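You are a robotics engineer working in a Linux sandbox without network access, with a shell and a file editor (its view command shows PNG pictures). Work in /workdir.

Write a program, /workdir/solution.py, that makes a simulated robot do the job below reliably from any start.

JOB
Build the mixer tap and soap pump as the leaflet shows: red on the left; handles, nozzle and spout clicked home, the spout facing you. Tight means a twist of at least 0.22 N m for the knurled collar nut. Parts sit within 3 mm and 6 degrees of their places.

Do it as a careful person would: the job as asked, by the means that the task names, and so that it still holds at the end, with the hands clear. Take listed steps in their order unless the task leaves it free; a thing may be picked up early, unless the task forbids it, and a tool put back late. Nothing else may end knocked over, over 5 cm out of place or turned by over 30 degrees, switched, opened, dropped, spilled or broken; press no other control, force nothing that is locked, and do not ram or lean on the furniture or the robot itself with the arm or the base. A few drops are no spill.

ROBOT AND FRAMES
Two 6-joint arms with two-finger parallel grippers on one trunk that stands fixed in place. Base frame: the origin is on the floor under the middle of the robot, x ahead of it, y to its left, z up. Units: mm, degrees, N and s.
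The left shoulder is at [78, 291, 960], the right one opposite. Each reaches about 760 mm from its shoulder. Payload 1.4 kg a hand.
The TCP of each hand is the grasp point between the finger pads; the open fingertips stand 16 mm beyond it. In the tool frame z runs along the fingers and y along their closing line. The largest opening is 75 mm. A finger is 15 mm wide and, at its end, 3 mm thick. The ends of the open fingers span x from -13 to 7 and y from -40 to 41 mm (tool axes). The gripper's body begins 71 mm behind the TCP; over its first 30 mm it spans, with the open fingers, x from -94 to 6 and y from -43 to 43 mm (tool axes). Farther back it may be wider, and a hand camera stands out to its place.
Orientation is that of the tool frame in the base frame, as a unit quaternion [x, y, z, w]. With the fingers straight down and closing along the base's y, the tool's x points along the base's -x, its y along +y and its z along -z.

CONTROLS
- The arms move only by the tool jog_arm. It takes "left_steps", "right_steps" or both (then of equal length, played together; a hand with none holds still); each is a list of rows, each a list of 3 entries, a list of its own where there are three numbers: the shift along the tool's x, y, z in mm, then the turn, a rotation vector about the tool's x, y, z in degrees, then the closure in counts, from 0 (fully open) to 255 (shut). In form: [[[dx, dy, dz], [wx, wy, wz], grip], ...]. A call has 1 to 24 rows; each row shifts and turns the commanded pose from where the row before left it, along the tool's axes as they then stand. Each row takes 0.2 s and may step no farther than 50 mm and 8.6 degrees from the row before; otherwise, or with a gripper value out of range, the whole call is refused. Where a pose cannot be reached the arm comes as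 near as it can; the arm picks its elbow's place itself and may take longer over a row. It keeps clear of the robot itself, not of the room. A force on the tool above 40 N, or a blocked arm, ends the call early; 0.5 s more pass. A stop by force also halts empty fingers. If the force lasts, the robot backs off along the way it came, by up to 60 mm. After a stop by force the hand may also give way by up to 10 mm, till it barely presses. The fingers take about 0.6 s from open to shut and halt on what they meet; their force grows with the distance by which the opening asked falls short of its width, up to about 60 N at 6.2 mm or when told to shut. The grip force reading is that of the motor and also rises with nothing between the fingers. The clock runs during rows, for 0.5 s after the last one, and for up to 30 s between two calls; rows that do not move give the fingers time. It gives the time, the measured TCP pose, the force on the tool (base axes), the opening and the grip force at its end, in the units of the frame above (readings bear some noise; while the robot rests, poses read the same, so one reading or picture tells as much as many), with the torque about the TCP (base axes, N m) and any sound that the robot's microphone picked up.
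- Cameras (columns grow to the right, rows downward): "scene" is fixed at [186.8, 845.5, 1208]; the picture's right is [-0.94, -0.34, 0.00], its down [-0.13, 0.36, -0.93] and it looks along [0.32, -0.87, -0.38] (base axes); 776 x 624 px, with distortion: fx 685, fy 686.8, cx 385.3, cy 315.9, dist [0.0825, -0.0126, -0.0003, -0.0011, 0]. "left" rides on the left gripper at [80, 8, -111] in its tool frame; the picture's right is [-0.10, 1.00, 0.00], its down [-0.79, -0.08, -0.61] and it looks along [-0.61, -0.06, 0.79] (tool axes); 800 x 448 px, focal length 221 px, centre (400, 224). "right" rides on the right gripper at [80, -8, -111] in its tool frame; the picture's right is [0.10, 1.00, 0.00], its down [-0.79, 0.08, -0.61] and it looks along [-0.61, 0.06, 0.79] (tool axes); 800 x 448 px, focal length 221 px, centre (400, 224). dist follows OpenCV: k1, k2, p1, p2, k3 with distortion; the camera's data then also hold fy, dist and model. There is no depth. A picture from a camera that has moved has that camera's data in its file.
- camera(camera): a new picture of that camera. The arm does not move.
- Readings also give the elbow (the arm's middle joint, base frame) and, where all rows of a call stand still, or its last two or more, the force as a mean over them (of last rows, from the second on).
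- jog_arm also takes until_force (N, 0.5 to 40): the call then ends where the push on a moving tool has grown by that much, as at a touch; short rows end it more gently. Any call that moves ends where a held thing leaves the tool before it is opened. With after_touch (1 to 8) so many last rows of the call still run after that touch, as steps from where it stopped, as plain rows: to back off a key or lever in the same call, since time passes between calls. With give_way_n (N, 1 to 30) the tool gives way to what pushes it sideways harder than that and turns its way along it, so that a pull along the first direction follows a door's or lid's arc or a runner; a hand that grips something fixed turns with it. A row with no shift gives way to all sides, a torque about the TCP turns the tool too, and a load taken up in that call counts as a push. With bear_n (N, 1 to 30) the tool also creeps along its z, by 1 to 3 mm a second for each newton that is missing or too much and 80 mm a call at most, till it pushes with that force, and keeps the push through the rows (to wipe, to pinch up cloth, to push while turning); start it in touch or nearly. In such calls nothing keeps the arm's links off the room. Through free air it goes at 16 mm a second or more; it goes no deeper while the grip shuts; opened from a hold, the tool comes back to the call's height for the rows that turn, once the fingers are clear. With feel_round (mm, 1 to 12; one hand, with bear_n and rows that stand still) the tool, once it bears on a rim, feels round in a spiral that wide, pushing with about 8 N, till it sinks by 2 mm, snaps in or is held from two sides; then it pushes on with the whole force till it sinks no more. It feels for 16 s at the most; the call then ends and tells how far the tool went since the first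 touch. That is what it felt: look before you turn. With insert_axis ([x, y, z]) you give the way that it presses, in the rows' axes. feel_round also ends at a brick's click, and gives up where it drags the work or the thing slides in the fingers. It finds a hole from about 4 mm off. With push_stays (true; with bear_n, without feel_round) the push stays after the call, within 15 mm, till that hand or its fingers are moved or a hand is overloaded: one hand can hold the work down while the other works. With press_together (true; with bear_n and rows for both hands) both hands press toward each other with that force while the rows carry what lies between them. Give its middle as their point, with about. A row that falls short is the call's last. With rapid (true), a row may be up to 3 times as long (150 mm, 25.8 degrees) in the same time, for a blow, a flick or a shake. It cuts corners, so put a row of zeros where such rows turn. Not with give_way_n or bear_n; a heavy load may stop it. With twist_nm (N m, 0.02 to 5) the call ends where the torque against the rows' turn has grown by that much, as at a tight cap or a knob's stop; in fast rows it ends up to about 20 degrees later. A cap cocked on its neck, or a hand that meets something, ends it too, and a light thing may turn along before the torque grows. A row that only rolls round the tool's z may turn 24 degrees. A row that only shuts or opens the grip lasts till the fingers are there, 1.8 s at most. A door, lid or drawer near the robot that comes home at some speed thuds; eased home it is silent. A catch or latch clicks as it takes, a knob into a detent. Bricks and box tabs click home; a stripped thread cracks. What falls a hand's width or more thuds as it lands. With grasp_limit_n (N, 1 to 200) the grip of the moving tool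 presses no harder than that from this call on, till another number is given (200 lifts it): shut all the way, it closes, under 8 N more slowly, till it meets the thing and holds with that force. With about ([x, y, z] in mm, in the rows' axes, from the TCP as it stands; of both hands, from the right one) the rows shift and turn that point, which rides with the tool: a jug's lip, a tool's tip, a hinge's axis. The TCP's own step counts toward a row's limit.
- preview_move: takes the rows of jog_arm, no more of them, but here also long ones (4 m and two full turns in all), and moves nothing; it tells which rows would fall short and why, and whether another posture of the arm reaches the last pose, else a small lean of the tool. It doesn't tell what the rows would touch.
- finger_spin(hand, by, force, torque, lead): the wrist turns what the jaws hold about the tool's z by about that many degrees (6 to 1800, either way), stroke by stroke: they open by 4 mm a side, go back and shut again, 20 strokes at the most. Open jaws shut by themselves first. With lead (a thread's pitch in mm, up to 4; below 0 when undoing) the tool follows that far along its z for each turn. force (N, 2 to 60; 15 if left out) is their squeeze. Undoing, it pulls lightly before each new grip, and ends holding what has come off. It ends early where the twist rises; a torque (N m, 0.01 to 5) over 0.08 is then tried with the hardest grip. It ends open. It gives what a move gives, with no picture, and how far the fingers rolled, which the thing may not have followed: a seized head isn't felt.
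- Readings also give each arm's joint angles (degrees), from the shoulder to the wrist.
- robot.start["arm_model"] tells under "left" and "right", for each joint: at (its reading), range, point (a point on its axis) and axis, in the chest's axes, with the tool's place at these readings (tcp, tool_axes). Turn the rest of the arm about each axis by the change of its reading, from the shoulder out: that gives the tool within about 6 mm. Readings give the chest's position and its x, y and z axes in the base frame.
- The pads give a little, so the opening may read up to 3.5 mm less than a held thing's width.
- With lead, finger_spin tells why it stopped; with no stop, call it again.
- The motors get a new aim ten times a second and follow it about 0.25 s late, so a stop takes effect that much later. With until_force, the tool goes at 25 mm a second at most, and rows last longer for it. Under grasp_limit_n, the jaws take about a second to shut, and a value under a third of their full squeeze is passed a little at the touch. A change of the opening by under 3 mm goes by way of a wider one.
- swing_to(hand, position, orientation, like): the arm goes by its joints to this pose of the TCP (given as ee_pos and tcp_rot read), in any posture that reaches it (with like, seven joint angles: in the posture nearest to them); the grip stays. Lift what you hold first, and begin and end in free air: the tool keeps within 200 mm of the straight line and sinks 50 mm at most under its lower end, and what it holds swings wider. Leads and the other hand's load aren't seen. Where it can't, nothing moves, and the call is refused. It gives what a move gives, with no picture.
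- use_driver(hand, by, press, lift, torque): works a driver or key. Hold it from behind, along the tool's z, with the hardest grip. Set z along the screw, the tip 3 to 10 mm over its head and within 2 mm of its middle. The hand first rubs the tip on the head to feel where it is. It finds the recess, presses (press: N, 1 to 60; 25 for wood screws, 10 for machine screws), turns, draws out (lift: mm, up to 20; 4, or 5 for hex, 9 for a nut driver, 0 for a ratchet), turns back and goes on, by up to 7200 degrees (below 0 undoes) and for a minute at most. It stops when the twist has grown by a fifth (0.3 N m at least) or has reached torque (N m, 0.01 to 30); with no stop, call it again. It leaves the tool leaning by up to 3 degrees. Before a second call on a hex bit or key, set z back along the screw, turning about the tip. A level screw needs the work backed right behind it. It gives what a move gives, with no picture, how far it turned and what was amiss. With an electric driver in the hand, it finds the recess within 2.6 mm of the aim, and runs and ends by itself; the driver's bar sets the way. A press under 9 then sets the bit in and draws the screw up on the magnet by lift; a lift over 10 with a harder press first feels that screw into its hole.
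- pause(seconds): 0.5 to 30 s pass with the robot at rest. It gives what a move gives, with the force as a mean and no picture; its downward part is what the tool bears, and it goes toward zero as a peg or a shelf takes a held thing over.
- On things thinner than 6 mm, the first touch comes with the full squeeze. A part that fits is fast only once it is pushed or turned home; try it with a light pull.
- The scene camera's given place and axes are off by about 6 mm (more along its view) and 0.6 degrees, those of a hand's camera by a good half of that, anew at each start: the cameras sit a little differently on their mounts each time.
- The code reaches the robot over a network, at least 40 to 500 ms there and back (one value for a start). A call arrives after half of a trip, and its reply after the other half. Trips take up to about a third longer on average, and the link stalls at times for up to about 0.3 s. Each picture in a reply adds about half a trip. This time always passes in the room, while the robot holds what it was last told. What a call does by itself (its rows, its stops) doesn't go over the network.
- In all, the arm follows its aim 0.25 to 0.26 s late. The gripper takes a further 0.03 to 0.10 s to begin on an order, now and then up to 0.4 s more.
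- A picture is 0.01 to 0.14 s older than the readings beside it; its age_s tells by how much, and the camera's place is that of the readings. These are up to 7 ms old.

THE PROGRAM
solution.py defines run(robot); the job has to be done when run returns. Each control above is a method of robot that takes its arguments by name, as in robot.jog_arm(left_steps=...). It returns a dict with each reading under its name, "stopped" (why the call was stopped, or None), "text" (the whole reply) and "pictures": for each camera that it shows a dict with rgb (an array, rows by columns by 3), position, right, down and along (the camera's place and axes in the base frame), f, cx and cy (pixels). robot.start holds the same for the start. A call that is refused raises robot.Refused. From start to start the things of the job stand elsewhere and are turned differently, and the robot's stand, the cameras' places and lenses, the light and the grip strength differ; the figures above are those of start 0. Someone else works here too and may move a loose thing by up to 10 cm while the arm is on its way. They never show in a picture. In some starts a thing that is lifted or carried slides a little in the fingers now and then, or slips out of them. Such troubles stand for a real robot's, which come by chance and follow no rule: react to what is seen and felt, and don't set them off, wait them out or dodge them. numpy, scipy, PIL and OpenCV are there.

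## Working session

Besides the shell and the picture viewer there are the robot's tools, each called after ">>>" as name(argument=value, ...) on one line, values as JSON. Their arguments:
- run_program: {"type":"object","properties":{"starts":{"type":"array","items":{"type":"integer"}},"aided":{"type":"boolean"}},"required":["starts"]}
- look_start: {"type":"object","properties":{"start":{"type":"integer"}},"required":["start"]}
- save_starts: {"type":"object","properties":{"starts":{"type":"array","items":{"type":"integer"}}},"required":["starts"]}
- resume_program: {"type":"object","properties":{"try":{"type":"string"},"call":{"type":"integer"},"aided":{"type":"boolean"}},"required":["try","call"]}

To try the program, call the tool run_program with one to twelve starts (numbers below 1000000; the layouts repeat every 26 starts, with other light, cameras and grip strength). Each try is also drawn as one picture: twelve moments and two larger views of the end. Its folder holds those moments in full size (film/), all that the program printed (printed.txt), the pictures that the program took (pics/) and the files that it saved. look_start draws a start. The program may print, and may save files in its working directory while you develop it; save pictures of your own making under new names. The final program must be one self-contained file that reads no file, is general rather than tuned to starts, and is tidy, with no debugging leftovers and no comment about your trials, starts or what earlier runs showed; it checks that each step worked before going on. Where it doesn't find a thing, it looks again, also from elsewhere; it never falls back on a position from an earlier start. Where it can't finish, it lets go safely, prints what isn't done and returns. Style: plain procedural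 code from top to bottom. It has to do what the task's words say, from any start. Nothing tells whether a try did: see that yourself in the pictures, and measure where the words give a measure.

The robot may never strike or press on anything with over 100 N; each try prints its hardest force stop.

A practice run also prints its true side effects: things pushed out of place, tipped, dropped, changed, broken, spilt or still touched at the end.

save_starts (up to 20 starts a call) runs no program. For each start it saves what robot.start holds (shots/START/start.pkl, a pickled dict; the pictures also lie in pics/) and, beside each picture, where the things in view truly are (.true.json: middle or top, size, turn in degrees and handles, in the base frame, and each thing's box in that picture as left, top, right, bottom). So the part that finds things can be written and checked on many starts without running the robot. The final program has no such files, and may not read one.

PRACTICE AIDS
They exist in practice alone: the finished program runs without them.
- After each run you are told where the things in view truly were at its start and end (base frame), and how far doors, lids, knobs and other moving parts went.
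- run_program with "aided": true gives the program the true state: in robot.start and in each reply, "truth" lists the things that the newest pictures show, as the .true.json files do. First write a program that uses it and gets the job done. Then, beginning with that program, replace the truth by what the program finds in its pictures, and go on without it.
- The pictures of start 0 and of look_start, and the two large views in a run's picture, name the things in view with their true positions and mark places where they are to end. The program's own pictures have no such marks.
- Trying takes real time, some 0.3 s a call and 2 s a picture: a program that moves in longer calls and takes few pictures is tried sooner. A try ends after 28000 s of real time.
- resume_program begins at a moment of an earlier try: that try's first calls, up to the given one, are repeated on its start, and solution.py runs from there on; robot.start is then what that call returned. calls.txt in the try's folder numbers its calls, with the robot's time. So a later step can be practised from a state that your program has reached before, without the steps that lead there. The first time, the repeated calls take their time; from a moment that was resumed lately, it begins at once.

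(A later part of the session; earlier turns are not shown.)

>>> run_program(starts=[0], aided=true)

```text
start 0: the program ran to its end; ended at 27 s after 36 calls; force stops 0; side effects: none; picture: runs/004_start0/film.png
truly, at the start (base frame, mm): red tap cartridge middle [468.0, 380.0, 755.0], turned -70.0 degrees; valve shroud middle [600.0, 255.0, 742.0], turned -60.0 degrees; blue tap cartridge middle [424.0, 201.0, 755.0], turned -74.0 degrees; valve shroud middle [519.0, 246.0, 742.0], turned -111.0 degrees; spout bush middle [395.0, -346.0, 747.0], turned -61.0 degrees; spout trim ring middle [410.0, -409.0, 736.0], turned -80.0 degrees; soap pump flange middle [370.0, -275.0, 760.0], turned -90.0 degrees; soap pump middle [440.0, -275.0, 778.0], turned -90.0 degrees; knurled collar nut middle [408.0, 322.0, 737.0], turned -112.0 degrees; red cross handle middle [708.0, 268.0, 744.0], turned -38.0 degrees; knurled collar nut middle [392.0, 103.0, 737.0], turned -87.0 degrees; blue cross handle middle [646.0, 99.0, 744.0], turned -62.0 degrees; swivel spout middle [559.0, -313.0, 842.0], turned 50.0 degrees; soap nozzle middle [489.0, -408.0, 742.0], turned 82.0 degrees
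truly, at the end (base frame, mm): red tap cartridge middle [468.0, 380.0, 755.0], turned -70.0 degrees; valve shroud middle [600.0, 255.0, 742.0], turned -60.0 degrees; blue tap cartridge middle [424.0, 201.0, 755.0], turned -74.0 degrees; valve shroud middle [519.0, 246.0, 742.0], turned -111.0 degrees; spout bush middle [395.0, -346.0, 747.0], turned -61.0 degrees; spout trim ring middle [410.0, -409.0, 736.0], turned -80.0 degrees; soap pump flange middle [370.0, -275.0, 760.0], turned -90.0 degrees; soap pump middle [440.0, -275.0, 778.0], turned -90.0 degrees; knurled collar nut middle [408.0, 322.0, 737.0], turned -112.0 degrees; red cross handle middle [708.0, 268.0, 744.0], turned -38.0 degrees; knurled collar nut middle [392.0, 103.0, 737.0], turned -87.0 degrees; blue cross handle middle [646.0, 99.0, 744.0], turned -62.0 degrees; swivel spout middle [559.0, -313.0, 842.0], turned 50.0 degrees; soap nozzle middle [489.0, -408.0, 742.0], turned 82.0 degrees; concrete sample middle [380.0, -575.0, 738.0], turned -87.0 degrees; oak sample middle [490.0, -575.0, 738.0], turned -94.0 degrees
 w 75.0 0.0 J [29.6, 30.2, 0.0, 81.7, 27.0, 110.6, 21.9] None real 0.8
pic left pic 14 real 1.1
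go left t 13.3 cmd [480.  60. 980.] err [35.8 11.1 -8. ] rot [ -2.19 -20.17   0.35] F [-1.8, 1.0, -1.4] M [-0.06, -0.18, -0.03] w 75.0 0.0 J [26.8, 57.0, 0.0, 21.1, 82.9, 97.0, 26.0] None real 1.9
pic left pic 16 real 2.0
go left t 14.2 cmd [520.   0. 900.] err [ 0.3 66.6 65.2] rot [ -2.42 -20.5    0.23] F [0.0, 0.1, -0.4] M [-0.11, -0.2, -0.02] w 75.0 0.0 J [27.0, 58.9, 0.0, 19.2, 82.5, 97.1, 26.1] None real 1.0
pic left pic 18 real 1.5
go left t 15.2 cmd [520.  70. 880.] err [-16.4  77.7  63.2] rot [  0.11 -15.29   0.11] F [3.6, -0.6, 0.0] M [0.01, -0.02, 0.01] w 75.0 0.0 J [19.0, 42.7, 0.0, 53.5, 69.2, 95.1, 18.5] None real 1.2
pic left pic 20 real 1.3
pic scene pic 21 real 1.9
go left t 17.1 cmd [540. 250. 900.] err [-20.7  76.4  70. ] rot [ -0.11 -16.21   0.23] F [-2.3, 0.0, -1.2] M [0.02, -0.04, 0.03] w 75.0 0.1 J [-3.4, 39.6, 0.0, 52.9, 71.4, 89.0, -3.1] None real 1.4
pic left pic 23 real 1.7
go left t 18.8 cmd [468. 380. 830.] err [ 1.4 78.4 50.3] rot [ -0.11 -15.98   0.23] F [1.0, 0.7, 1.1] M [0.02, 0.05, 0.02] w 75.0 0.1 J [-21.4, 34.7, 0.0, 81.4, 49.0, 84.1, -20.4] None real 1.4
pic left pic 25 real 1.3
go left t 20.5 cmd [424. 201. 830.] err [ 4.6 77.1 37. ] rot [ -0.35 -15.87  -0.12] F [2.0, -0.3, 0.2] M [-0.01, 0.01, 0.0] w 75.0 0.1 J [3.3, 20.6, 0.0, 105.7, 37.8, 90.5, 3.1] None real 1.1
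pic left pic 27 real 1.8
go left t 21.6 cmd [424. 201. 900.] err [-14.6  77.   33.5] rot [ -0.46 -15.87  -0.12] F [0.4, 0.6, -0.5] M [0.0, -0.02, -0.02] w 75.0 0.1 J [3.4, 12.6, 0.0, 100.4, 51.1, 90.5, 3.2] None real 0.8
go left t 22.9 cmd [330. 300. 950.] err [-25.5  78.    3.2] rot [ -0.11 -15.98   0.11] F [1.0, 0.4, 0.5] M [0.01, 0.0, 0.02] w 75.0 0.0 J [-18.0, -8.1, 0.0, 117.5, 55.4, 85.1, -17.2] None real 1.3
go right t 24.3 cmd [ 400. -300.  900.] err [ 0.  -0.1  0.3] rot [-0.23  0.23  0.11] F [-1.1, 0.3, 0.1] M [-0.03, -0.01, -0.02] w 74.9 0.1 J [0.1, 26.7, 0.0, 89.7, 63.8, 90.2, -0.1] None real 1.3
pic right pic 31 real 1.4
go right t 25.4 cmd [ 390. -320.  850.] err [ 1.6 -0.6 -0.2] rot [-0.23  0.   -0.11] F [0.0, 0.3, 0.4] M [-0.02, 0.03, 0.0] w 74.9 0.3 J [-3.1, 28.4, 0.0, 99.3, 52.3, 90.2, -3.0] None real 0.9
pic right pic 33 real 1.1
go right t 26.7 cmd [ 430. -400.  820.] err [-0.1 -1.3 -0.5] rot [-0.23  0.   -0.11] F [-2.4, 1.0, 0.0] M [0.0, -0.01, 0.0] w 74.9 0.1 J [-13.6, 41.2, 0.0, 85.6, 53.1, 90.3, -13.5] None real 1.7
pic right pic 35 real 1.1
```

```bash
cd /workdir; ls -R runs/004_start0 | head -80; cat runs/004_start0/printed.txt | cut -c1-1200; cat runs/004_start0/calls.txt | head -20
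```

```text
runs/004_start0:
calls.txt
film
film.png
log.pkl
pics
printed.txt
solution.py

runs/004_start0/film:
00_0s.png
01_6s.png
02_6s.png
03_7s.png
04_12s.png
05_12s.png
06_15s.png
07_15s.png
08_20s.png
09_25s.png
10_25s.png
11_27s.png

runs/004_start0/pics:
000_left.json
000_left.png
000_right.json
000_right.png
000_scene.json
000_scene.png
007_left.json
007_left.png
008_scene.json
008_scene.png
010_left.json
010_left.png
012_left.json
012_left.png
014_left.json
014_left.png
016_left.json
016_left.png
019_left.json
019_left.png
021_left.json
021_left.png
023_left.json
023_left.png
024_scene.json
024_scene.png
026_left.json
026_left.png
028_left.json
028_left.png
031_left.json
031_left.png
035_right.json
035_right.png
037_right.json
037_right.png
040_right.json
040_right.png
/workdir/runs/004_start0 ['stopped', 'text', 'time_s', 'left_ee_pos', 'left_tcp_rot', 'left_force', 'left_moment', 'left_gripper_width', 'left_finger_force', 'left_joint angles', 'left_elbow', 'right_ee_pos', 'right_tcp_rot', 'right_force', 'right_moment', 'right_gripper_width', 'right_finger_force', 'right_joint angles', 'right_elbow', 'chest position', 'chest axes', 'truth', 'pictures', 'arm_model']
[{'name': 'red tap cartridge', 'centre': [468.0, 380.0, 755.0], 'size': [24.0, 24.0, 51.0], 'yaw': -70.0, 'tilt': 0, 'foot_top_z': [730.0, 781.0]}, {'name': 'valve shroud', 'centre': [600.0, 255.0, 742.0], 'size': [49.0, 49.0, 25.0], 'yaw': -60.0, 'tilt': 0, 'foot_top_z': [730.0, 755.0]}, {'name': 'blue tap cartridge', 'centre': [424.0, 201.0, 755.0], 'size': [24.0, 24.0, 51.0], 'yaw': -74.0, 'tilt': 0, 'foot_top_z': [730.0, 781.0]}, {'name': 'valve shroud', 'centre': [519.0, 246.0, 742.0], 'size': [49.0, 49.0, 25.0], 'yaw': -111.0, 'tilt': 0, 'foot_top_z': [730.0, 755.0]}, {'name': 'spout bush',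 'centre': [395.0, -346.0, 747.0], 'size': [34.0, 34.0, 35.0], 'yaw': -61.0, 'tilt': 0, 'foot_top_z': [730.0, 765.0]}, {'name': 'spout trim ring', 'centre': [410.0, -409.0, 736.0], 'size': [42.0, 42.0, 13.0], 'yaw': -80.0, 'tilt': 0, 'foot_top_z': [730.0, 743.0]}, {'name': 'soap pump flange', 'centre': [370.0, -275.0, 760.0], 'size': [40.0, 40.0, 44.0], 'yaw': -90.0, 'tilt': 0, 'foot_top_z': [738.0, 782.0]}, {'name': 'soap pump', 'centre': [440.0, -275.0, 778.0], 'size': [25.0, 25.0, 79.0], 'yaw': -90.0, 'tilt': 0, 'foot_top_z': [738.0, 817.0]}, {'name': 'knurled collar nut', 'centre': [408
go left t 0.8 cmd [ 297.  152. 1016.] err [-0.5  0.5  0.2] rot [ 0.    0.11 -0.11] F [-0.5, 0.6, -0.3] M [-0.03, -0.03, -0.02] w 75.0 0.0 J [27.8, 10.4, 0.0, 85.0, 84.6, 90.0, 27.5] None real 0.7
dict_keys(['stopped', 'text', 'time_s', 'left_ee_pos', 'left_tcp_rot', 'left_force', 'left_moment', 'left_gripper_width', 'left_finger_force', 'left_joint angles', 'left_elbow', 'right_ee_pos', 'right_tcp_rot', 'right_force', 'right_moment', 'right_gripper_width', 'right_finger_force', 'right_joint angles', 'right_elbow', "left joints allow a turn about the tool's z of", 'chest position', 'chest axes', 'truth', 'pictures'])
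time_s: 0.8
left_ee_pos: [296.5, 152.5, 1016.2]
left_tcp_rot: [0.002, 1.0, 0.0, 0.0]
left_force: [-0.5, 0.6, -0.3]
left_moment: [-0.03, -0.03, -0.02]
left_gripper_width: 75.0
left_finger_force: 0.0
left_joint angles: [27.8, 10.4, 0.0, 85.0, 84.6, 90.0, 27.5]
left_elbow: [120.3, 266.9, 1219.9]
right_ee_pos: [257.9, -86.7, 1016.2]
right_tcp_rot: [-0.002, 1.0, 0.002, -0.001]
right_force: [0.2, 0.3, -0.4]
right_moment: [-0.02, -0.01, -0.02]
right_gripper_width: 74.9
right_finger_force: 0.1
right_joint angles: [41.3, 11.6, 0.0, 83.5, 84.8, 89.8, 41.0]
right_elbow: [115.8, -251.1, 1216.7]
left joints allow a turn about the tool's z of: [150.0, -90.0]
chest position: [0.1, 0.1, 960.1]
chest axes: [[1.0, 0.0, 0.0], [0.0, 1.0, 0.0], [0.0, 0.0, 1.0]]
dict_keys([])
go left t 1.6 cmd [ 297.  152. 1016.] err [-0.5  0.5  0.2] rot [ 0.    0.11 -0.11] F [0.4, -0.4, 0.1] M [-0.04, 0.01, 0.01] w 75.0 0.0 J [27.8, 10.4, 0.0, 85.0, 84.6, 90.0, 27.6] None real 0.6
go left t 2.4 cmd [ 297.  152. 1016.] err [-0.5  0.5  0.2] rot [ 0.    0.   -0.11] F [-0.1, 0.2, 0.0] M [-0.01, 0.0, -0.01] w 75.0 0.1 J [27.8, 10.4, 0.0, 85.0, 84.6, 90.0, 27.6] None real 0.6
go right t 4.3 cmd [ 330. -330. 1016.] err [ 0.   0.2 -0.8] rot [-0.23  0.   -0.23] F [-1.4, 0.6, 0.0] M [-0.01, -0.02, -0.03] w 74.9 0.1 J [-5.3, 9.9, 0.0, 85.8, 84.3, 90.2, -5.1] None real 1.3
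go left t 6.4 cmd [ 480.   20. 1010.] err [-1.2  2.2  0.6] rot [-0.1   0.2  -0.05] F [1.5, -1.8, 0.5] M [-0.01, 0.04, -0.01] w 75.0 0.2 J [40.9, 22.8, 0.0, 80.3, 35.1, 119.9, 29.2] None real 1.3
pic left pic 5 real 3.4
pic scene pic 6 real 1.9
go left t 7.8 cmd [ 560.   60. 1010.] err [-0.2  0.7  1.4] rot [-0.05 -0.31  0.1 ] F [-1.6, 1.4, -1.5] M [-0.01, -0.05, 0.04] w 75.0 0.1 J [30.9, 32.5, 0.0, 66.7, 35.0, 113.4, 21.1] None real 1.0
pic left pic 8 real 1.1
go left t 9.2 cmd [ 560.  -60. 1010.] err [-2.  18.8 -4.1] rot [ 0.15  0.2  -0.31] F [-1.1, 0.1, -2.0] M [-0.01, 0.0, 0.0] w 75.0 0.0 J [40.5, 60.2, 0.0, 17.5, 60.3, 119.7, 28.5] None real 1.0
pic left pic 10 real 1.1
go left t 10.3 cmd [540. -60. 950.] err [-0.8 18.8  1.6] rot [ 0.04 -0.28 -0.11] F [3.2, -3.0, 0.7] M [0.01, 0.02, 0.02] w 75.0 0.0 J [41.0, 50.8, 0.0, 45.6, 46.2, 117.8, 31.4] None real 0.8
pic left pic 12 real 1.1
go left t 11.6 cmd [540.  60. 950.] err [-1.1 17.6 -2.5] rot [ 0.06 -0.03  0.15] F [1.6, -1.7, 0.4] M [0.04, 0.01, 0.01] w 75.0 0.0 J [29.6, 30.2, 0.0, 81.7, 27.0, 110.6, 21.9] None real 0.8
pic left pic 14 real 1.1
go left t 13.3 cmd [480.  60. 980.] err [35.8 11.1 -8. ] rot [ -2.19 -20.17   0.35] F [-1.8, 1.0, -1.4] M [-0.06, -0.18, -0.03] w 75.0 0.0 J [26.8, 57.0, 0.0, 21.1, 82.9, 97.0, 26.0] None real 1.9
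pic left pic 16 real 2.0
go left t 14.2 cmd [520.   0. 900.] err [ 0.3 66.6 65.2] rot [ -2.42 -20.5    0.23] F [0.0, 0.1, -0.4] M [-0.11, -0.2, -0.02] w 75.0 0.0 J [27.0, 58.9, 0.0, 19.2, 82.5, 97.1, 26.1] None real 1.0
pic left pic 18 real 1.5
go left t 15.2 cmd [520.  70. 880.] err [-16.4  77.7  63.2] rot [  0.11 -15.29   0.11] F [3.6, -0.6, 0.0] M [0.01, -0.02, 0.01] w 75.0 0.0 J [19.0, 42.7, 0.0, 53.5, 69.2, 95.1, 18.5] None real 1.2
pic left pic 20 real 1.3
pic scene pic 21 real 1.9
go left t 17.1 cmd [540. 250. 900.] err [-20.7  76.4  70. ] rot [ -0.11 -16.21   0.23] F [-2.3, 0.0, -1.2] M [0.02, -0.04, 0.03] w 75.0 0.1 J [-3.4, 39.6, 0.0, 52.9, 71.4, 89.0, -3.1] None real 1.4
pic left pic 23 real 1.7
go left t 18.8 cmd [468. 380. 830.] err [ 1.4 78.4 50.3] rot [ -0.11 -15.98   0.23] F [1.0, 0.7, 1.1] M [0.02, 0.05, 0.02] w 75.0 0.1 J [-21.4, 34.7, 0.0, 81.4, 49.0, 84.1, -20.4] None real 1.4
pic left pic 25 real 1.3
go left t 20.5 cmd [424. 201. 830.] err [ 4.6 77.1 37. ] rot [ -0.35 -15.87  -0.12] F [2.0, -0.3, 0.2] M [-0.01, 0.01, 0.0] w 75.0 0.1 J [3.3, 20.6, 0.0, 105.7, 37.8, 90.5, 3.1] None real 1.1
pic left pic 27 real 1.8
go left t 21.6 cmd [424. 201. 900.] err [-14.6  77.   33.5] rot [ -0.46 -15.87  -0.12] F [0.4, 0.6, -0.5] M [0.0, -0.02, -0.02] w 75.0 0.1 J [3.4, 12.6, 0.0, 100.4, 51.1, 90.5, 3.2] None real 0.8
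go left t 22.9 cmd [330. 300. 950.] err [-25.5  78.    3.2] rot [ -0.11 -15.98   0.11] F [1.0, 0.4, 0.5] M [0.01, 0.0, 0.02] w 75.0 0.0 J [-18.0, -8.1, 0.0, 117.5, 55.4, 85.1, -17.2] None real 1.3
go right t 24.3 cmd [ 400. -300.  900.] err [ 0.  -0.1  0.3] rot [-0.23  0.23  0.11] F [-1.1, 0.3, 0.1] M [-0.03, -0.01, -0.02] w 74.9 0.1 J [0.1, 26.7, 0.0, 89.7, 63.8, 90.2, -0.1] None real 1.3
pic right pic 31 real 1.4
go right t 25.4 cmd [ 390. -320.  850.] err [ 1.6 -0.6 -0.2] rot [-0.23  0.   -0.11] F [0.0, 0.3, 0.4] M [-0.02, 0.03, 0.0] w 74.9 0.3 J [-3.1, 28.4, 0.0, 99.3, 52.3, 90.2, -3.0] None real 0.9
pic right pic 33 real 1.1
go right t 26.7 cmd [ 430. -400.  820.] err [-0.1 -1.3 -0.5] rot [-0.23  0.   -0.11] F [-2.4, 1.0, 0.0] M [0.0, -0.01, 0.0] w 74.9 0.1 J [-13.6, 41.2, 0.0, 85.6, 53.1, 90.3, -13.5] None real 1.7
pic right pic 35 real 1.1
1 0.8 s jog_arm
2 1.6 s jog_arm
3 2.4 s jog_arm
4 4.3 s jog_arm
5 6.4 s jog_arm
6 6.5 s camera
7 6.6 s camera
8 7.8 s jog_arm
9 7.9 s camera
10 9.2 s jog_arm
11 9.2 s camera
12 10.3 s jog_arm
13 10.3 s camera
14 11.6 s jog_arm
15 11.6 s camera
16 13.3 s jog_arm
17 13.3 s camera
18 14.2 s jog_arm
19 14.2 s camera
20 15.2 s jog_arm
```

View /workdir/runs/004_start0/film.png

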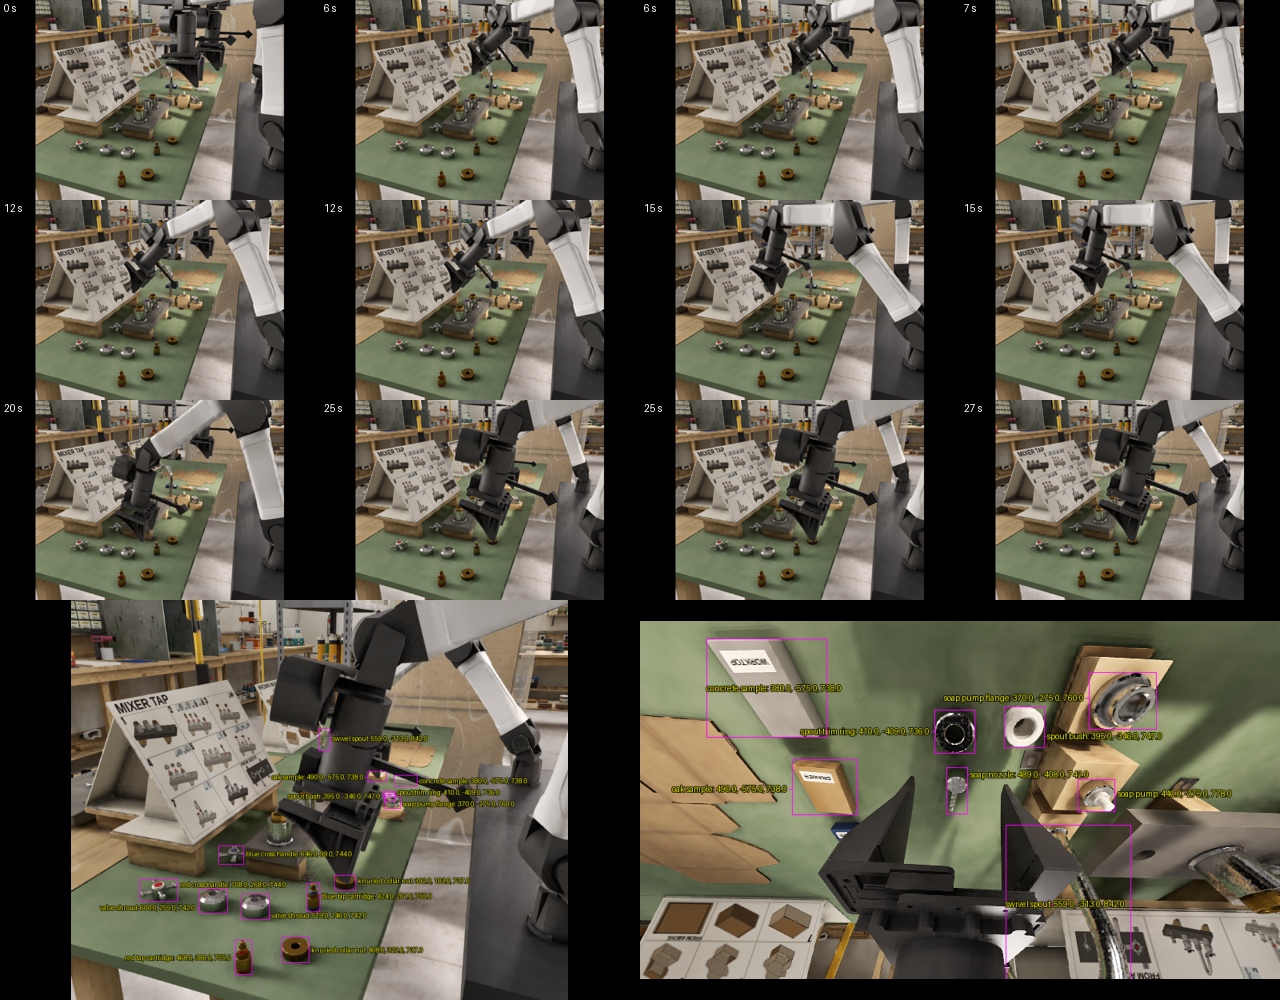

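```bash
cd /workdir; cat > dev/mont.py <<'EOF'
import sys, cv2, numpy as np, glob
# usage: mont.py out cols scale rot180 [crop x0,y0,x1,y1] files
out, cols, sc, rot, crop = sys.argv[1], int(sys.argv[2]), float(sys.argv[3]), int(sys.argv[4]), sys.argv[5]
ims=[]
for f in sys.argv[6:]:
    i=cv2.imread(f)
    if crop!='-':
        x0,y0,x1,y1=map(int,crop.split(',')); i=i[y0:y1,x0:x1]
    if rot: i=i[::-1,::-1]
    i=cv2.resize(i,None,fx=sc,fy=sc,interpolation=cv2.INTER_CUBIC)
    cv2.putText(i,f.split('/')[-1],(5,15),0,0.5,(0,255,255),1)
    ims.append(i)
h=max(i.shape[0] for i in ims); w=max(i.shape[1] for i in ims)
ims=[np.pad(i,((0,h-i.shape[0]),(0,w-i.shape[1]),(0,0))) for i in ims]
while len(ims)%cols: ims.append(np.zeros_like(ims[0]))
cv2.imwrite(out,np.vstack([np.hstack(ims[i:i+cols]) for i in range(0,len(ims),cols)]))
EOF
P=runs/004_start0/pics; python3 dev/mont.py pics/a.png 2 1.2 1 - $P/007_left.png $P/010_left.png $P/012_left.png $P/014_left.png $P/016_left.png $P/023_left.png; python3 dev/mont.py pics/b.png 2 1.2 1 - $P/026_left.png $P/028_left.png $P/031_left.png $P/035_right.png $P/037_right.png $P/040_right.png
```

```text
(no output)
```

View /workdir/pics/a.png

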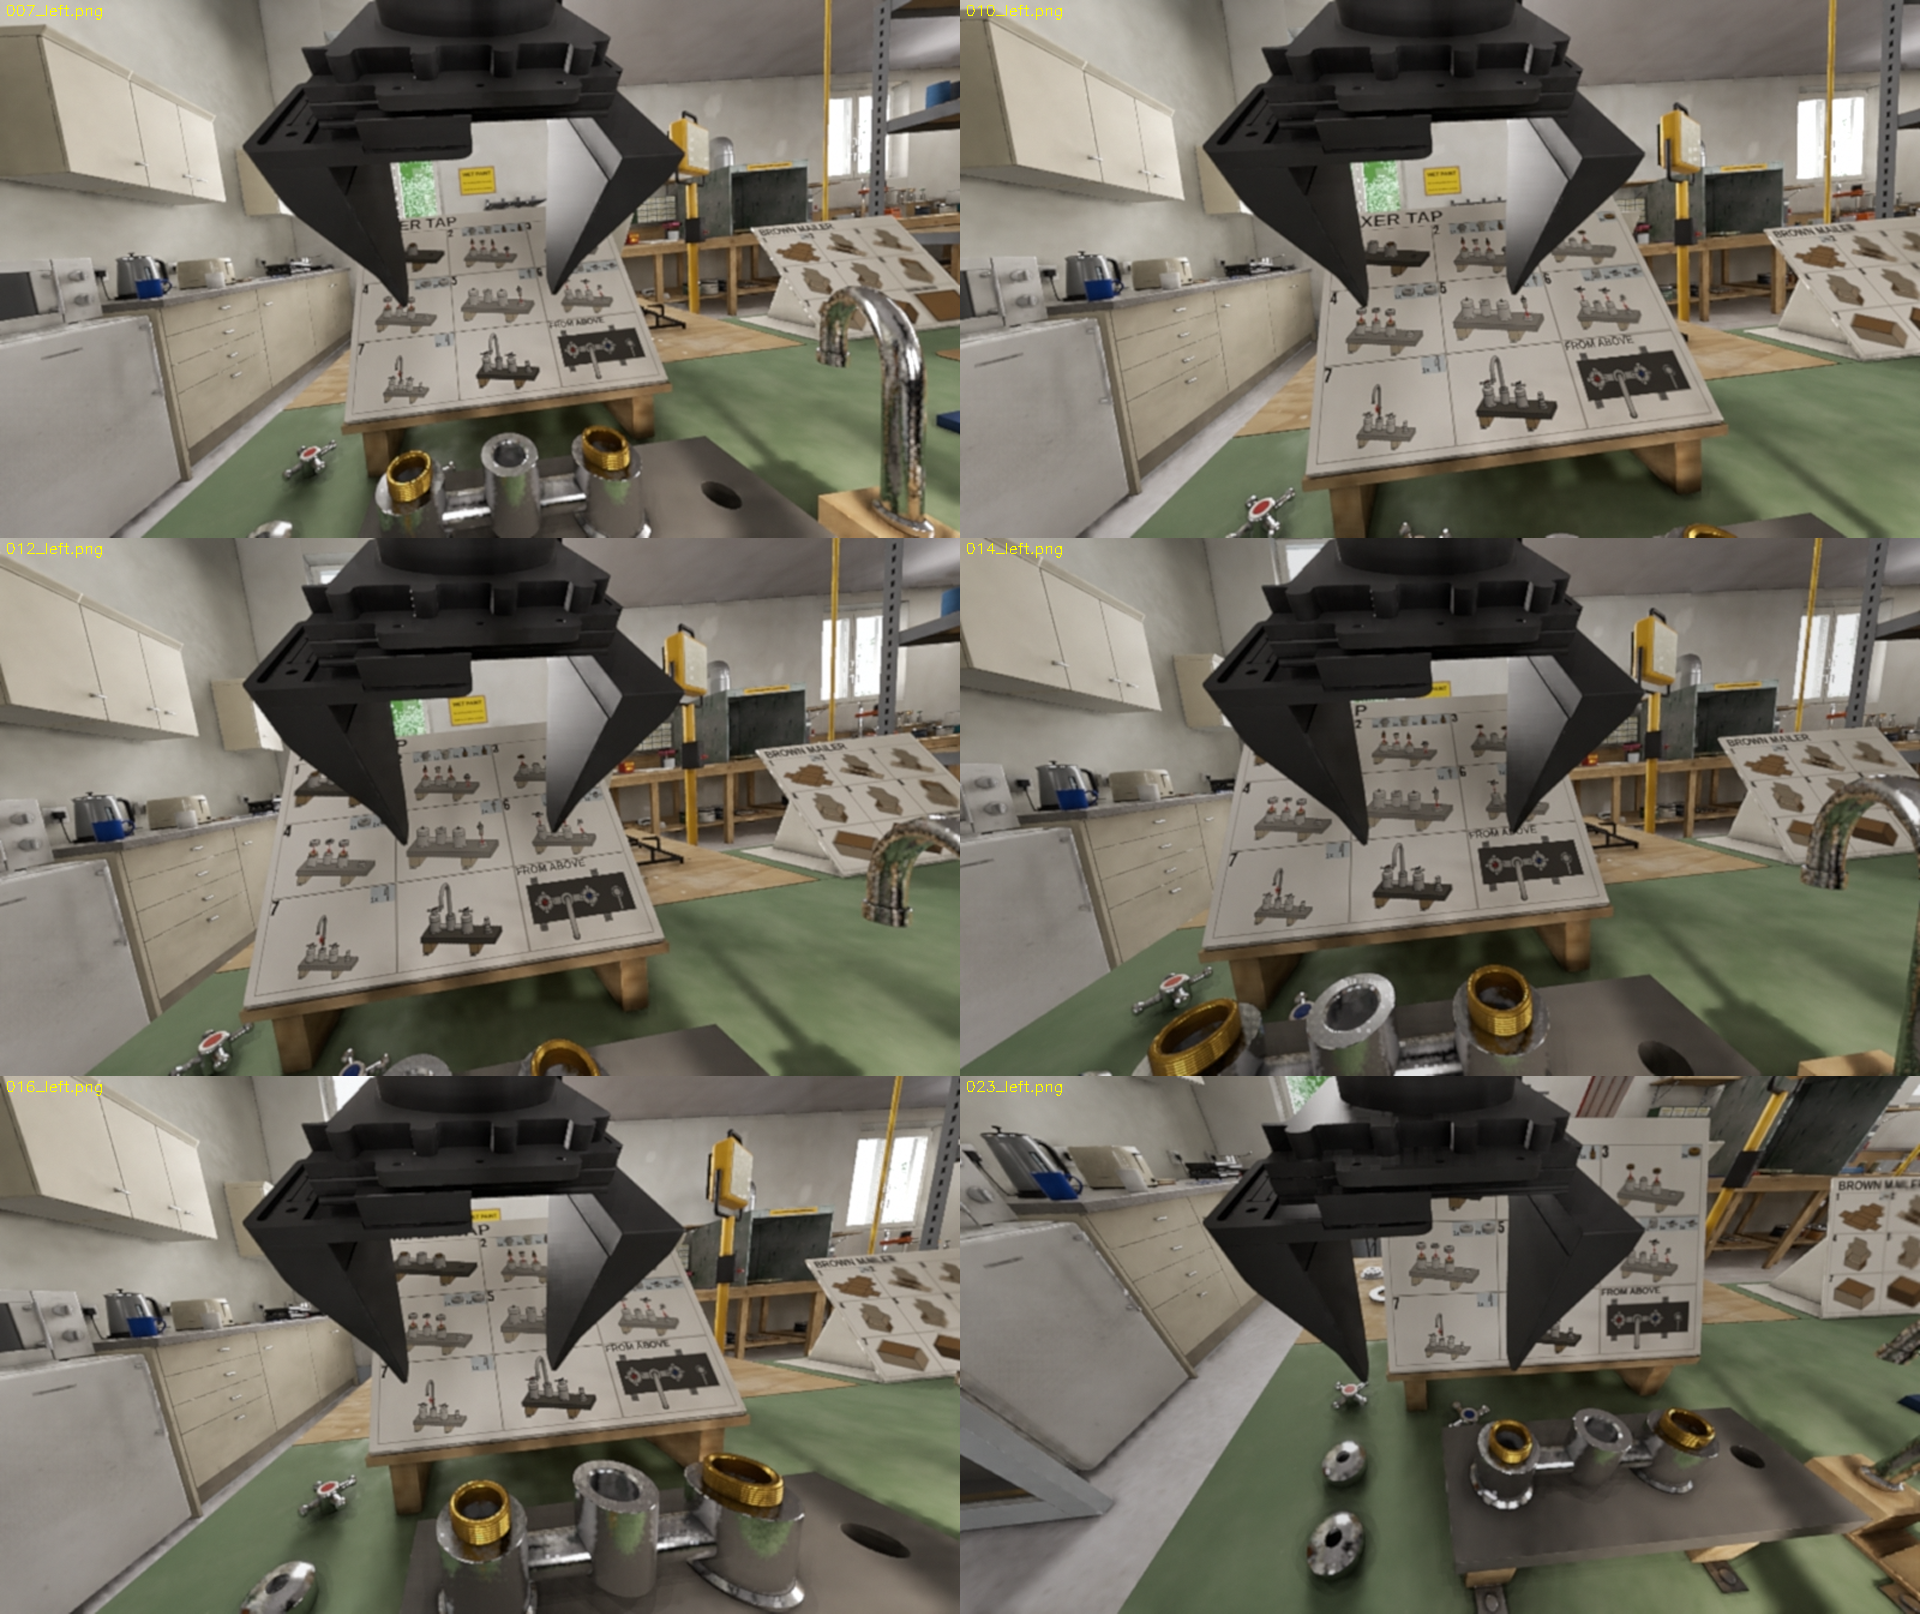

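View /workdir/pics/b.png

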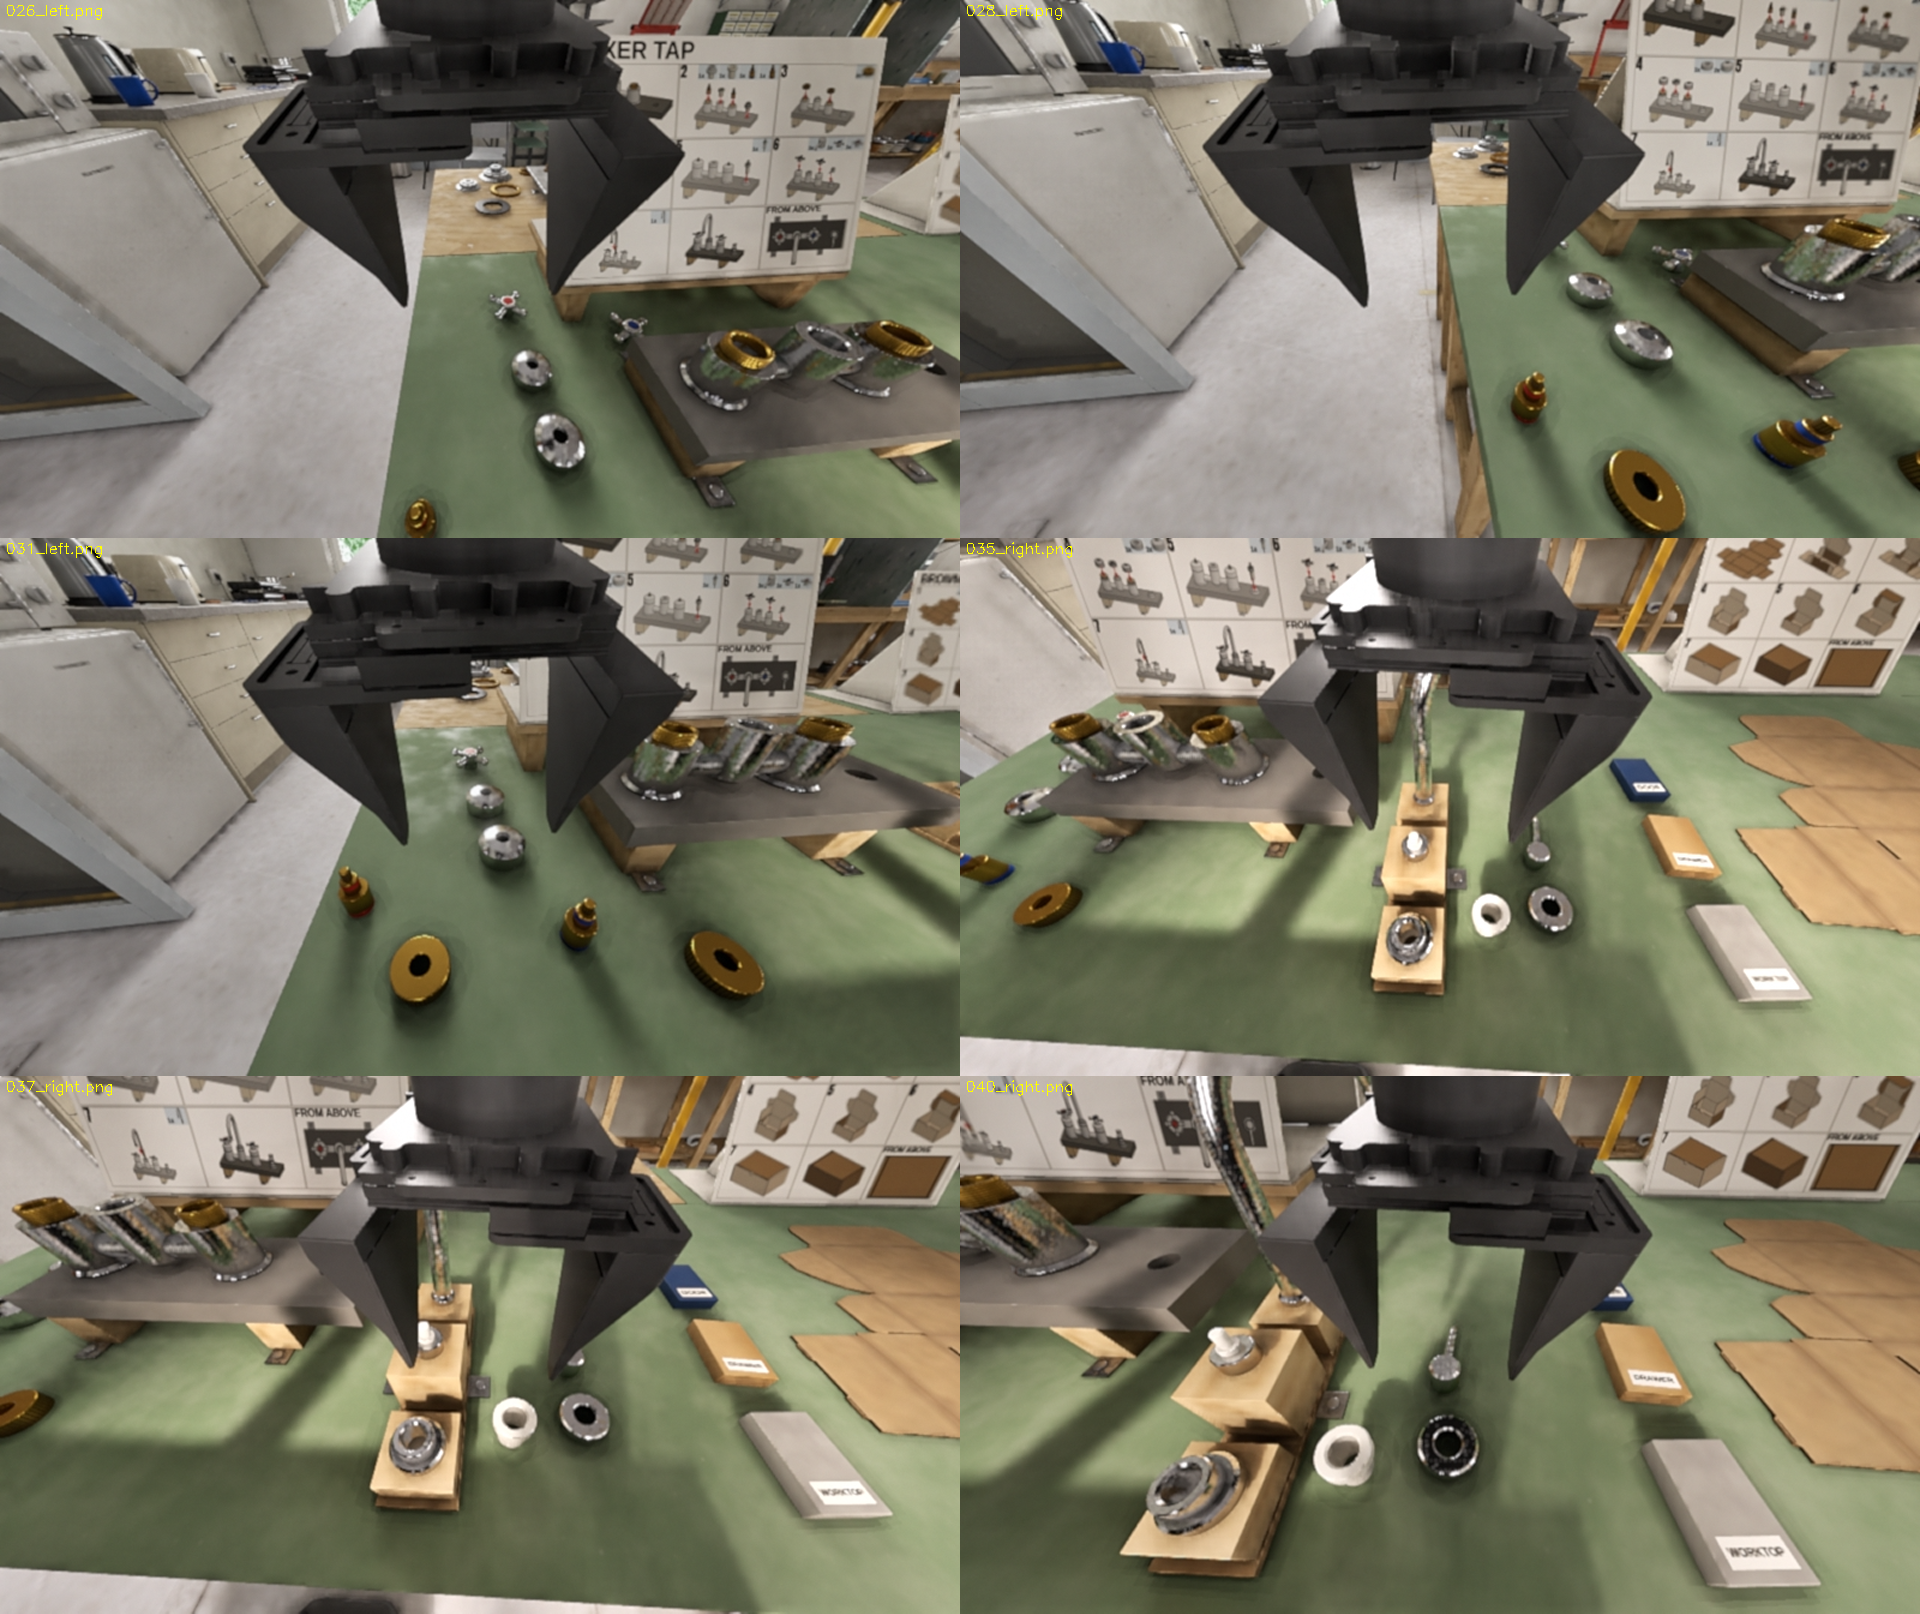

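```bash
cd /workdir; python3 -c "
import cv2,numpy as np
i=cv2.imread('runs/004_start0/pics/010_left.png')[::-1,::-1]
a=cv2.resize(i[170:400,290:640],None,fx=5,fy=5,interpolation=cv2.INTER_LANCZOS4)
cv2.imwrite('pics/a.png',a)
i=cv2.imread('shots/1/pics/000_scene.png')
src=np.float32([[92,130],[325,118],[406,301],[209,372]]); dst=np.float32([[0,0],[1700,0],[1700,1250],[0,1250]])
cv2.imwrite('pics/b.png',cv2.warpPerspective(i,cv2.getPerspectiveTransform(src,dst),(1700,1250),flags=cv2.INTER_LANCZOS4))
"
```

```text
(no output)
```

View /workdir/pics/a.png

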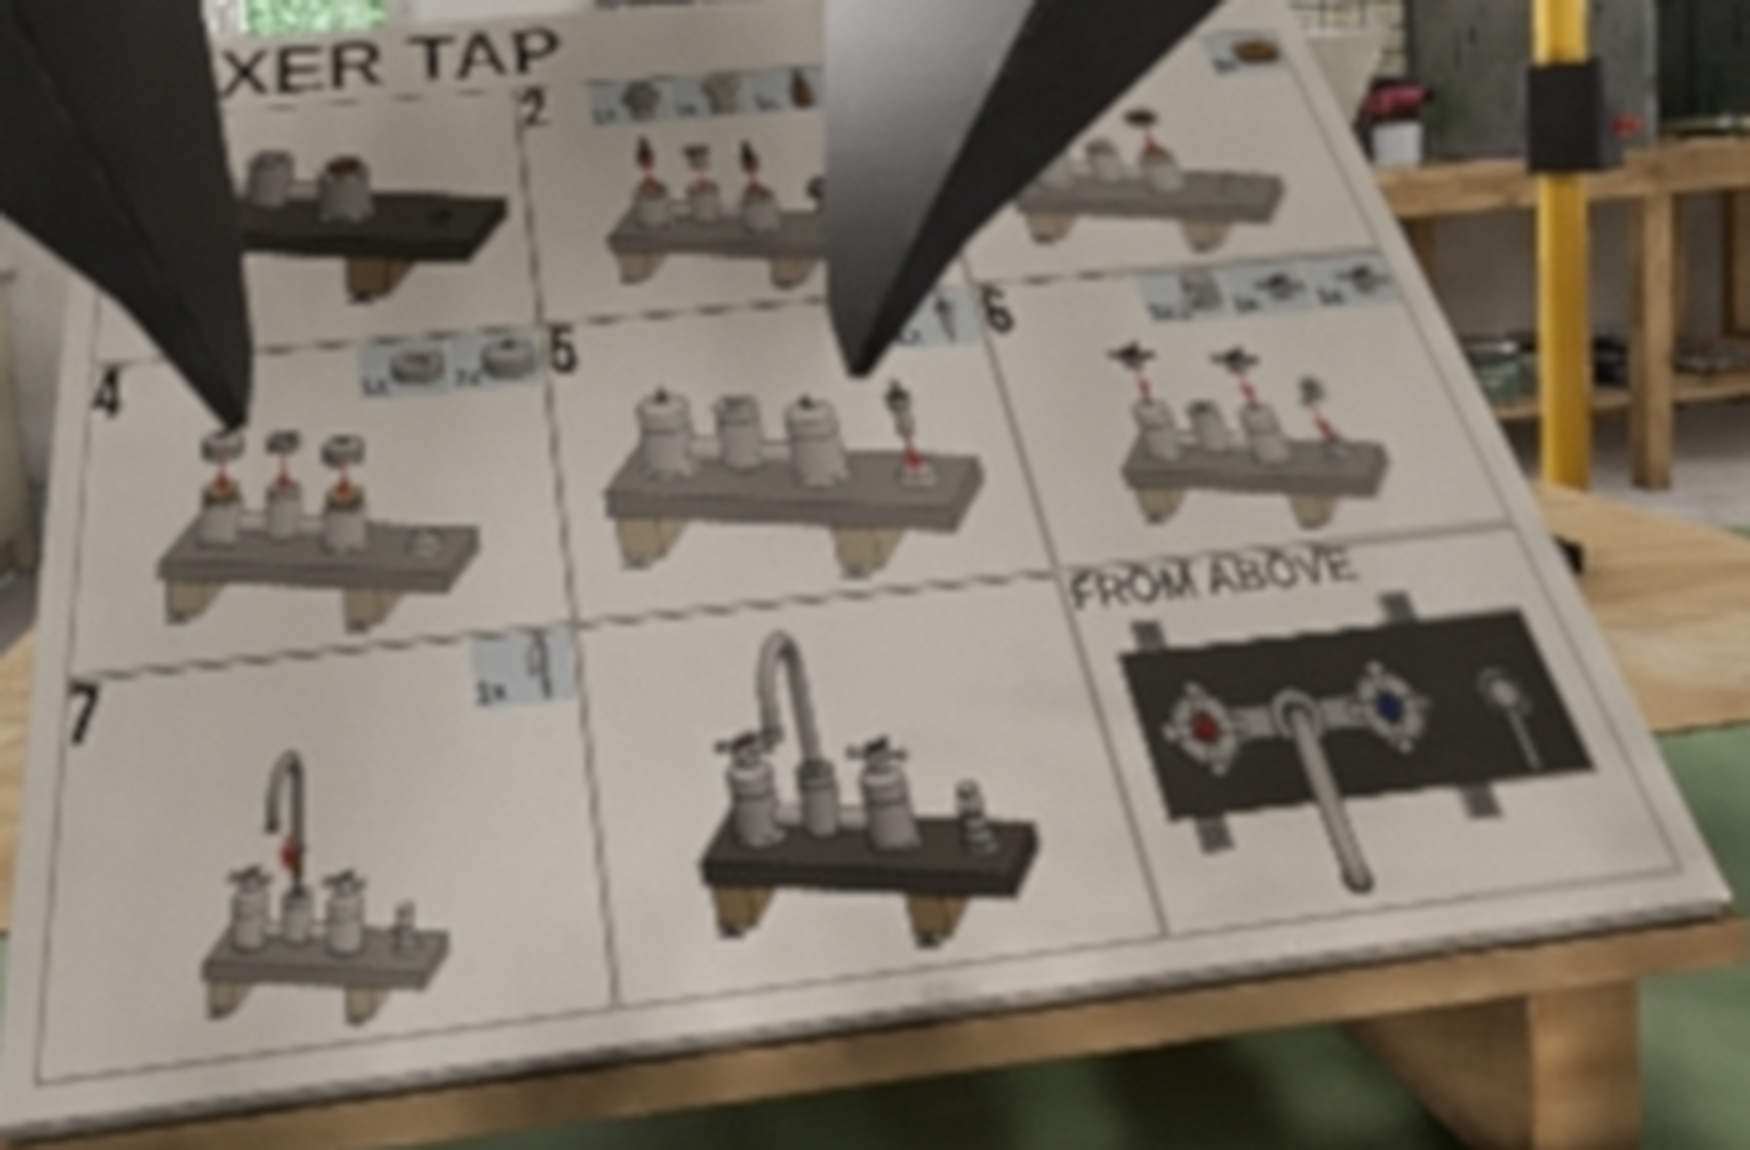

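```bash
cd /workdir; cat > dev/kin.py <<'EOF'
import numpy as np, pickle
from scipy.spatial.transform import Rotation as Rot
np.set_printoptions(precision=2, suppress=True, linewidth=200)
AM=pickle.load(open('/workdir/shots/0/start.pkl','rb'))['arm_model']
def fk(m,q):
    R=np.eye(3); t=np.zeros(3)
    for i in range(7):
        a=np.array(m['axis'][i]); 
        if not a.any(): continue
        p=np.array(m['point'][i]); Q=Rot.from_rotvec(a/np.linalg.norm(a)*(q[i]-m['at'][i]),degrees=True).as_matrix()
        t=t+R@(p-Q@p); R=R@Q
    return R@np.array(m['tcp'])+t+[0,0,960], R@np.array(m['tool_axes']).T
if __name__=='__main__':
    L=pickle.load(open('/workdir/runs/004_start0/log.pkl','rb'))
    for r in L:
        if r['tag']!='go': continue
        for h in ('left','right'):
            p,R=fk(AM[h],r[h+'_joint angles'])
            print(h,p-r[h+'_ee_pos'],Rot.from_matrix(R@Rot.from_quat(r[h+'_tcp_rot']).as_matrix().T).as_rotvec(degrees=True),end=' | ')
        print()
    for h in ('left','right'):
        m=AM[h]
        q=[0,0,0,90,90,90,0]
        R=np.eye(3); t=np.zeros(3)
        for i in range(7):
            a=np.array(m['axis'][i]); 
            if not a.any(): continue
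            p=np.array(m['point'][i]); print(h,i,R@p+t,R@a)
            Q=Rot.from_rotvec(a/np.linalg.norm(a)*(q[i]-m['at'][i]),degrees=True).as_matrix()
            t=t+R@(p-Q@p); R=R@Q
        print(fk(m,q))
EOF
python3 dev/kin.py; python3 dev/mont.py pics/a.png 2 3.5 0 250,240,520,460 shots/0/pics/000_scene.png shots/1/pics/000_scene.png shots/25/pics/000_scene.png shots/3/pics/000_scene.png
```

```text
left [ 0.14 -0.23 -0.2 ] [ 0.01  0.   -0.08] | right [0.28 0.02 0.08] [-0.02 -0.06  0.07] | 
left [ 0.13 -0.3  -0.2 ] [0.01 0.   0.02] | right [0.28 0.02 0.08] [-0.02 -0.06  0.07] | 
left [ 0.13 -0.3  -0.2 ] [0.01 0.12 0.02] | right [0.28 0.02 0.08] [-0.02 -0.06  0.07] | 
left [ 0.13 -0.2  -0.3 ] [0.01 0.12 0.02] | right [-0.26  0.29 -0.1 ] [0.03 0.02 0.03] | 
left [ 0.08  0.04 -0.57] [ 0.07  0.06 -0.03] | right [ 0.03 -0.43  0.05] [ 0.03 -0.07  0.03] | 
left [ 0.03  0.2  -0.55] [0.07 0.09 0.1 ] | right [ 0.08 -0.05  0.05] [ 0.03 -0.07  0.13] | 
left [-0.03  0.29  0.1 ] [0.11 0.   0.05] | right [-0.36 -0.1   0.12] [0.14 0.02 0.03] | 
left [0.42 0.2  0.55] [-0.05 -0.07  0.07] | right [-0.31  0.27  0.12] [0.14 0.02 0.13] | 
left [ 0.25 -0.15  0.65] [-0.01 -0.11 -0.04] | right [-0.41  0.27  0.12] [0.14 0.02 0.02] | 
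left [-0.11 -0.03 -0.2 ] [-0.03  0.09  0.01] | right [0.05 0.24 0.38] [ 0.02 -0.08  0.13] | 
left [ 0.36  0.2  -0.53] [0.04 0.03 0.08] | right [-0.05  0.24  0.38] [ 0.02 -0.08  0.13] | 
left [0.55 0.29 0.31] [ 0.   -0.16  0.03] | right [ 0.04  0.13 -0.06] [0.03 0.02 0.02] | 
left [ 0.06  0.33 -0.47] [ 0.05  0.08 -0.07] | right [-0.05  0.24  0.38] [ 0.02 -0.08  0.02] | 
left [-0.08 -0.04 -0.71] [-0.05 -0.01 -0.02] | right [ 0.04  0.13 -0.06] [0.03 0.02 0.02] | 
left [ 0.24 -0.32  0.23] [-0.04 -0.03 -0.03] | right [-0.11 -0.13  0.38] [ 0.02 -0.08  0.03] | 
left [0.14 0.2  0.45] [ 0.05 -0.03 -0.02] | right [ 0.04  0.23 -0.06] [0.03 0.02 0.02] | 
left [-0.17  0.03 -0.03] [0.07 0.04 0.03] | right [ 0.04  0.23 -0.06] [0.03 0.02 0.02] | 
left [-0.14 -0.01  0.11] [ 0.11  0.04 -0.08] | right [-0.11  0.06  0.13] [ 0.03 -0.02  0.09] | 
left [-0.14  0.19  0.11] [ 0.11  0.04 -0.08] | right [-0.11 -0.21 -0.3 ] [0.03 0.02 0.02] | 
left [-0.14  0.19  0.21] [ 0.11  0.04 -0.08] | right [0.34 0.3  0.01] [-0.09 -0.02  0.02] | 
left 0 [ 60.  300.  -40.9] [ 0.  0. -1.]
left 1 [ 79.99 299.98   0.  ] [0. 1. 0.]
left 3 [ 80.07 299.99 263.97] [ 0.  1. -0.]
left 4 [325.05 299.97 323.99] [ 0.  1. -0.]
left 5 [364.55 299.96 250.02] [ 1. -0. -0.]
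left 6 [325.   299.92 214.69] [ 0. -0.  1.]
(array([ 281.07,  299.97, 1043.67]), array([[-1.,  0., -0.],
       [ 0.,  1.,  0.],
       [ 0.,  0., -1.]]))
right 0 [  60.  -300.   -40.9] [0. 0. 1.]
right 1 [  79.98 -299.96   -0.  ] [-0.  1.  0.]
right 3 [  80.02 -299.94  264.02] [-0.  1.  0.]
right 4 [ 325.07 -299.99  323.96] [-0.  1.  0.]
right 5 [ 364.5  -300.01  250.04] [-1. -0.  0.]
right 6 [ 325.   -299.99  214.66] [-0. -0. -1.]
(array([ 281.01, -299.98, 1043.65]), array([[-1., -0., -0.],
       [-0.,  1., -0.],
       [ 0., -0., -1.]]))
```

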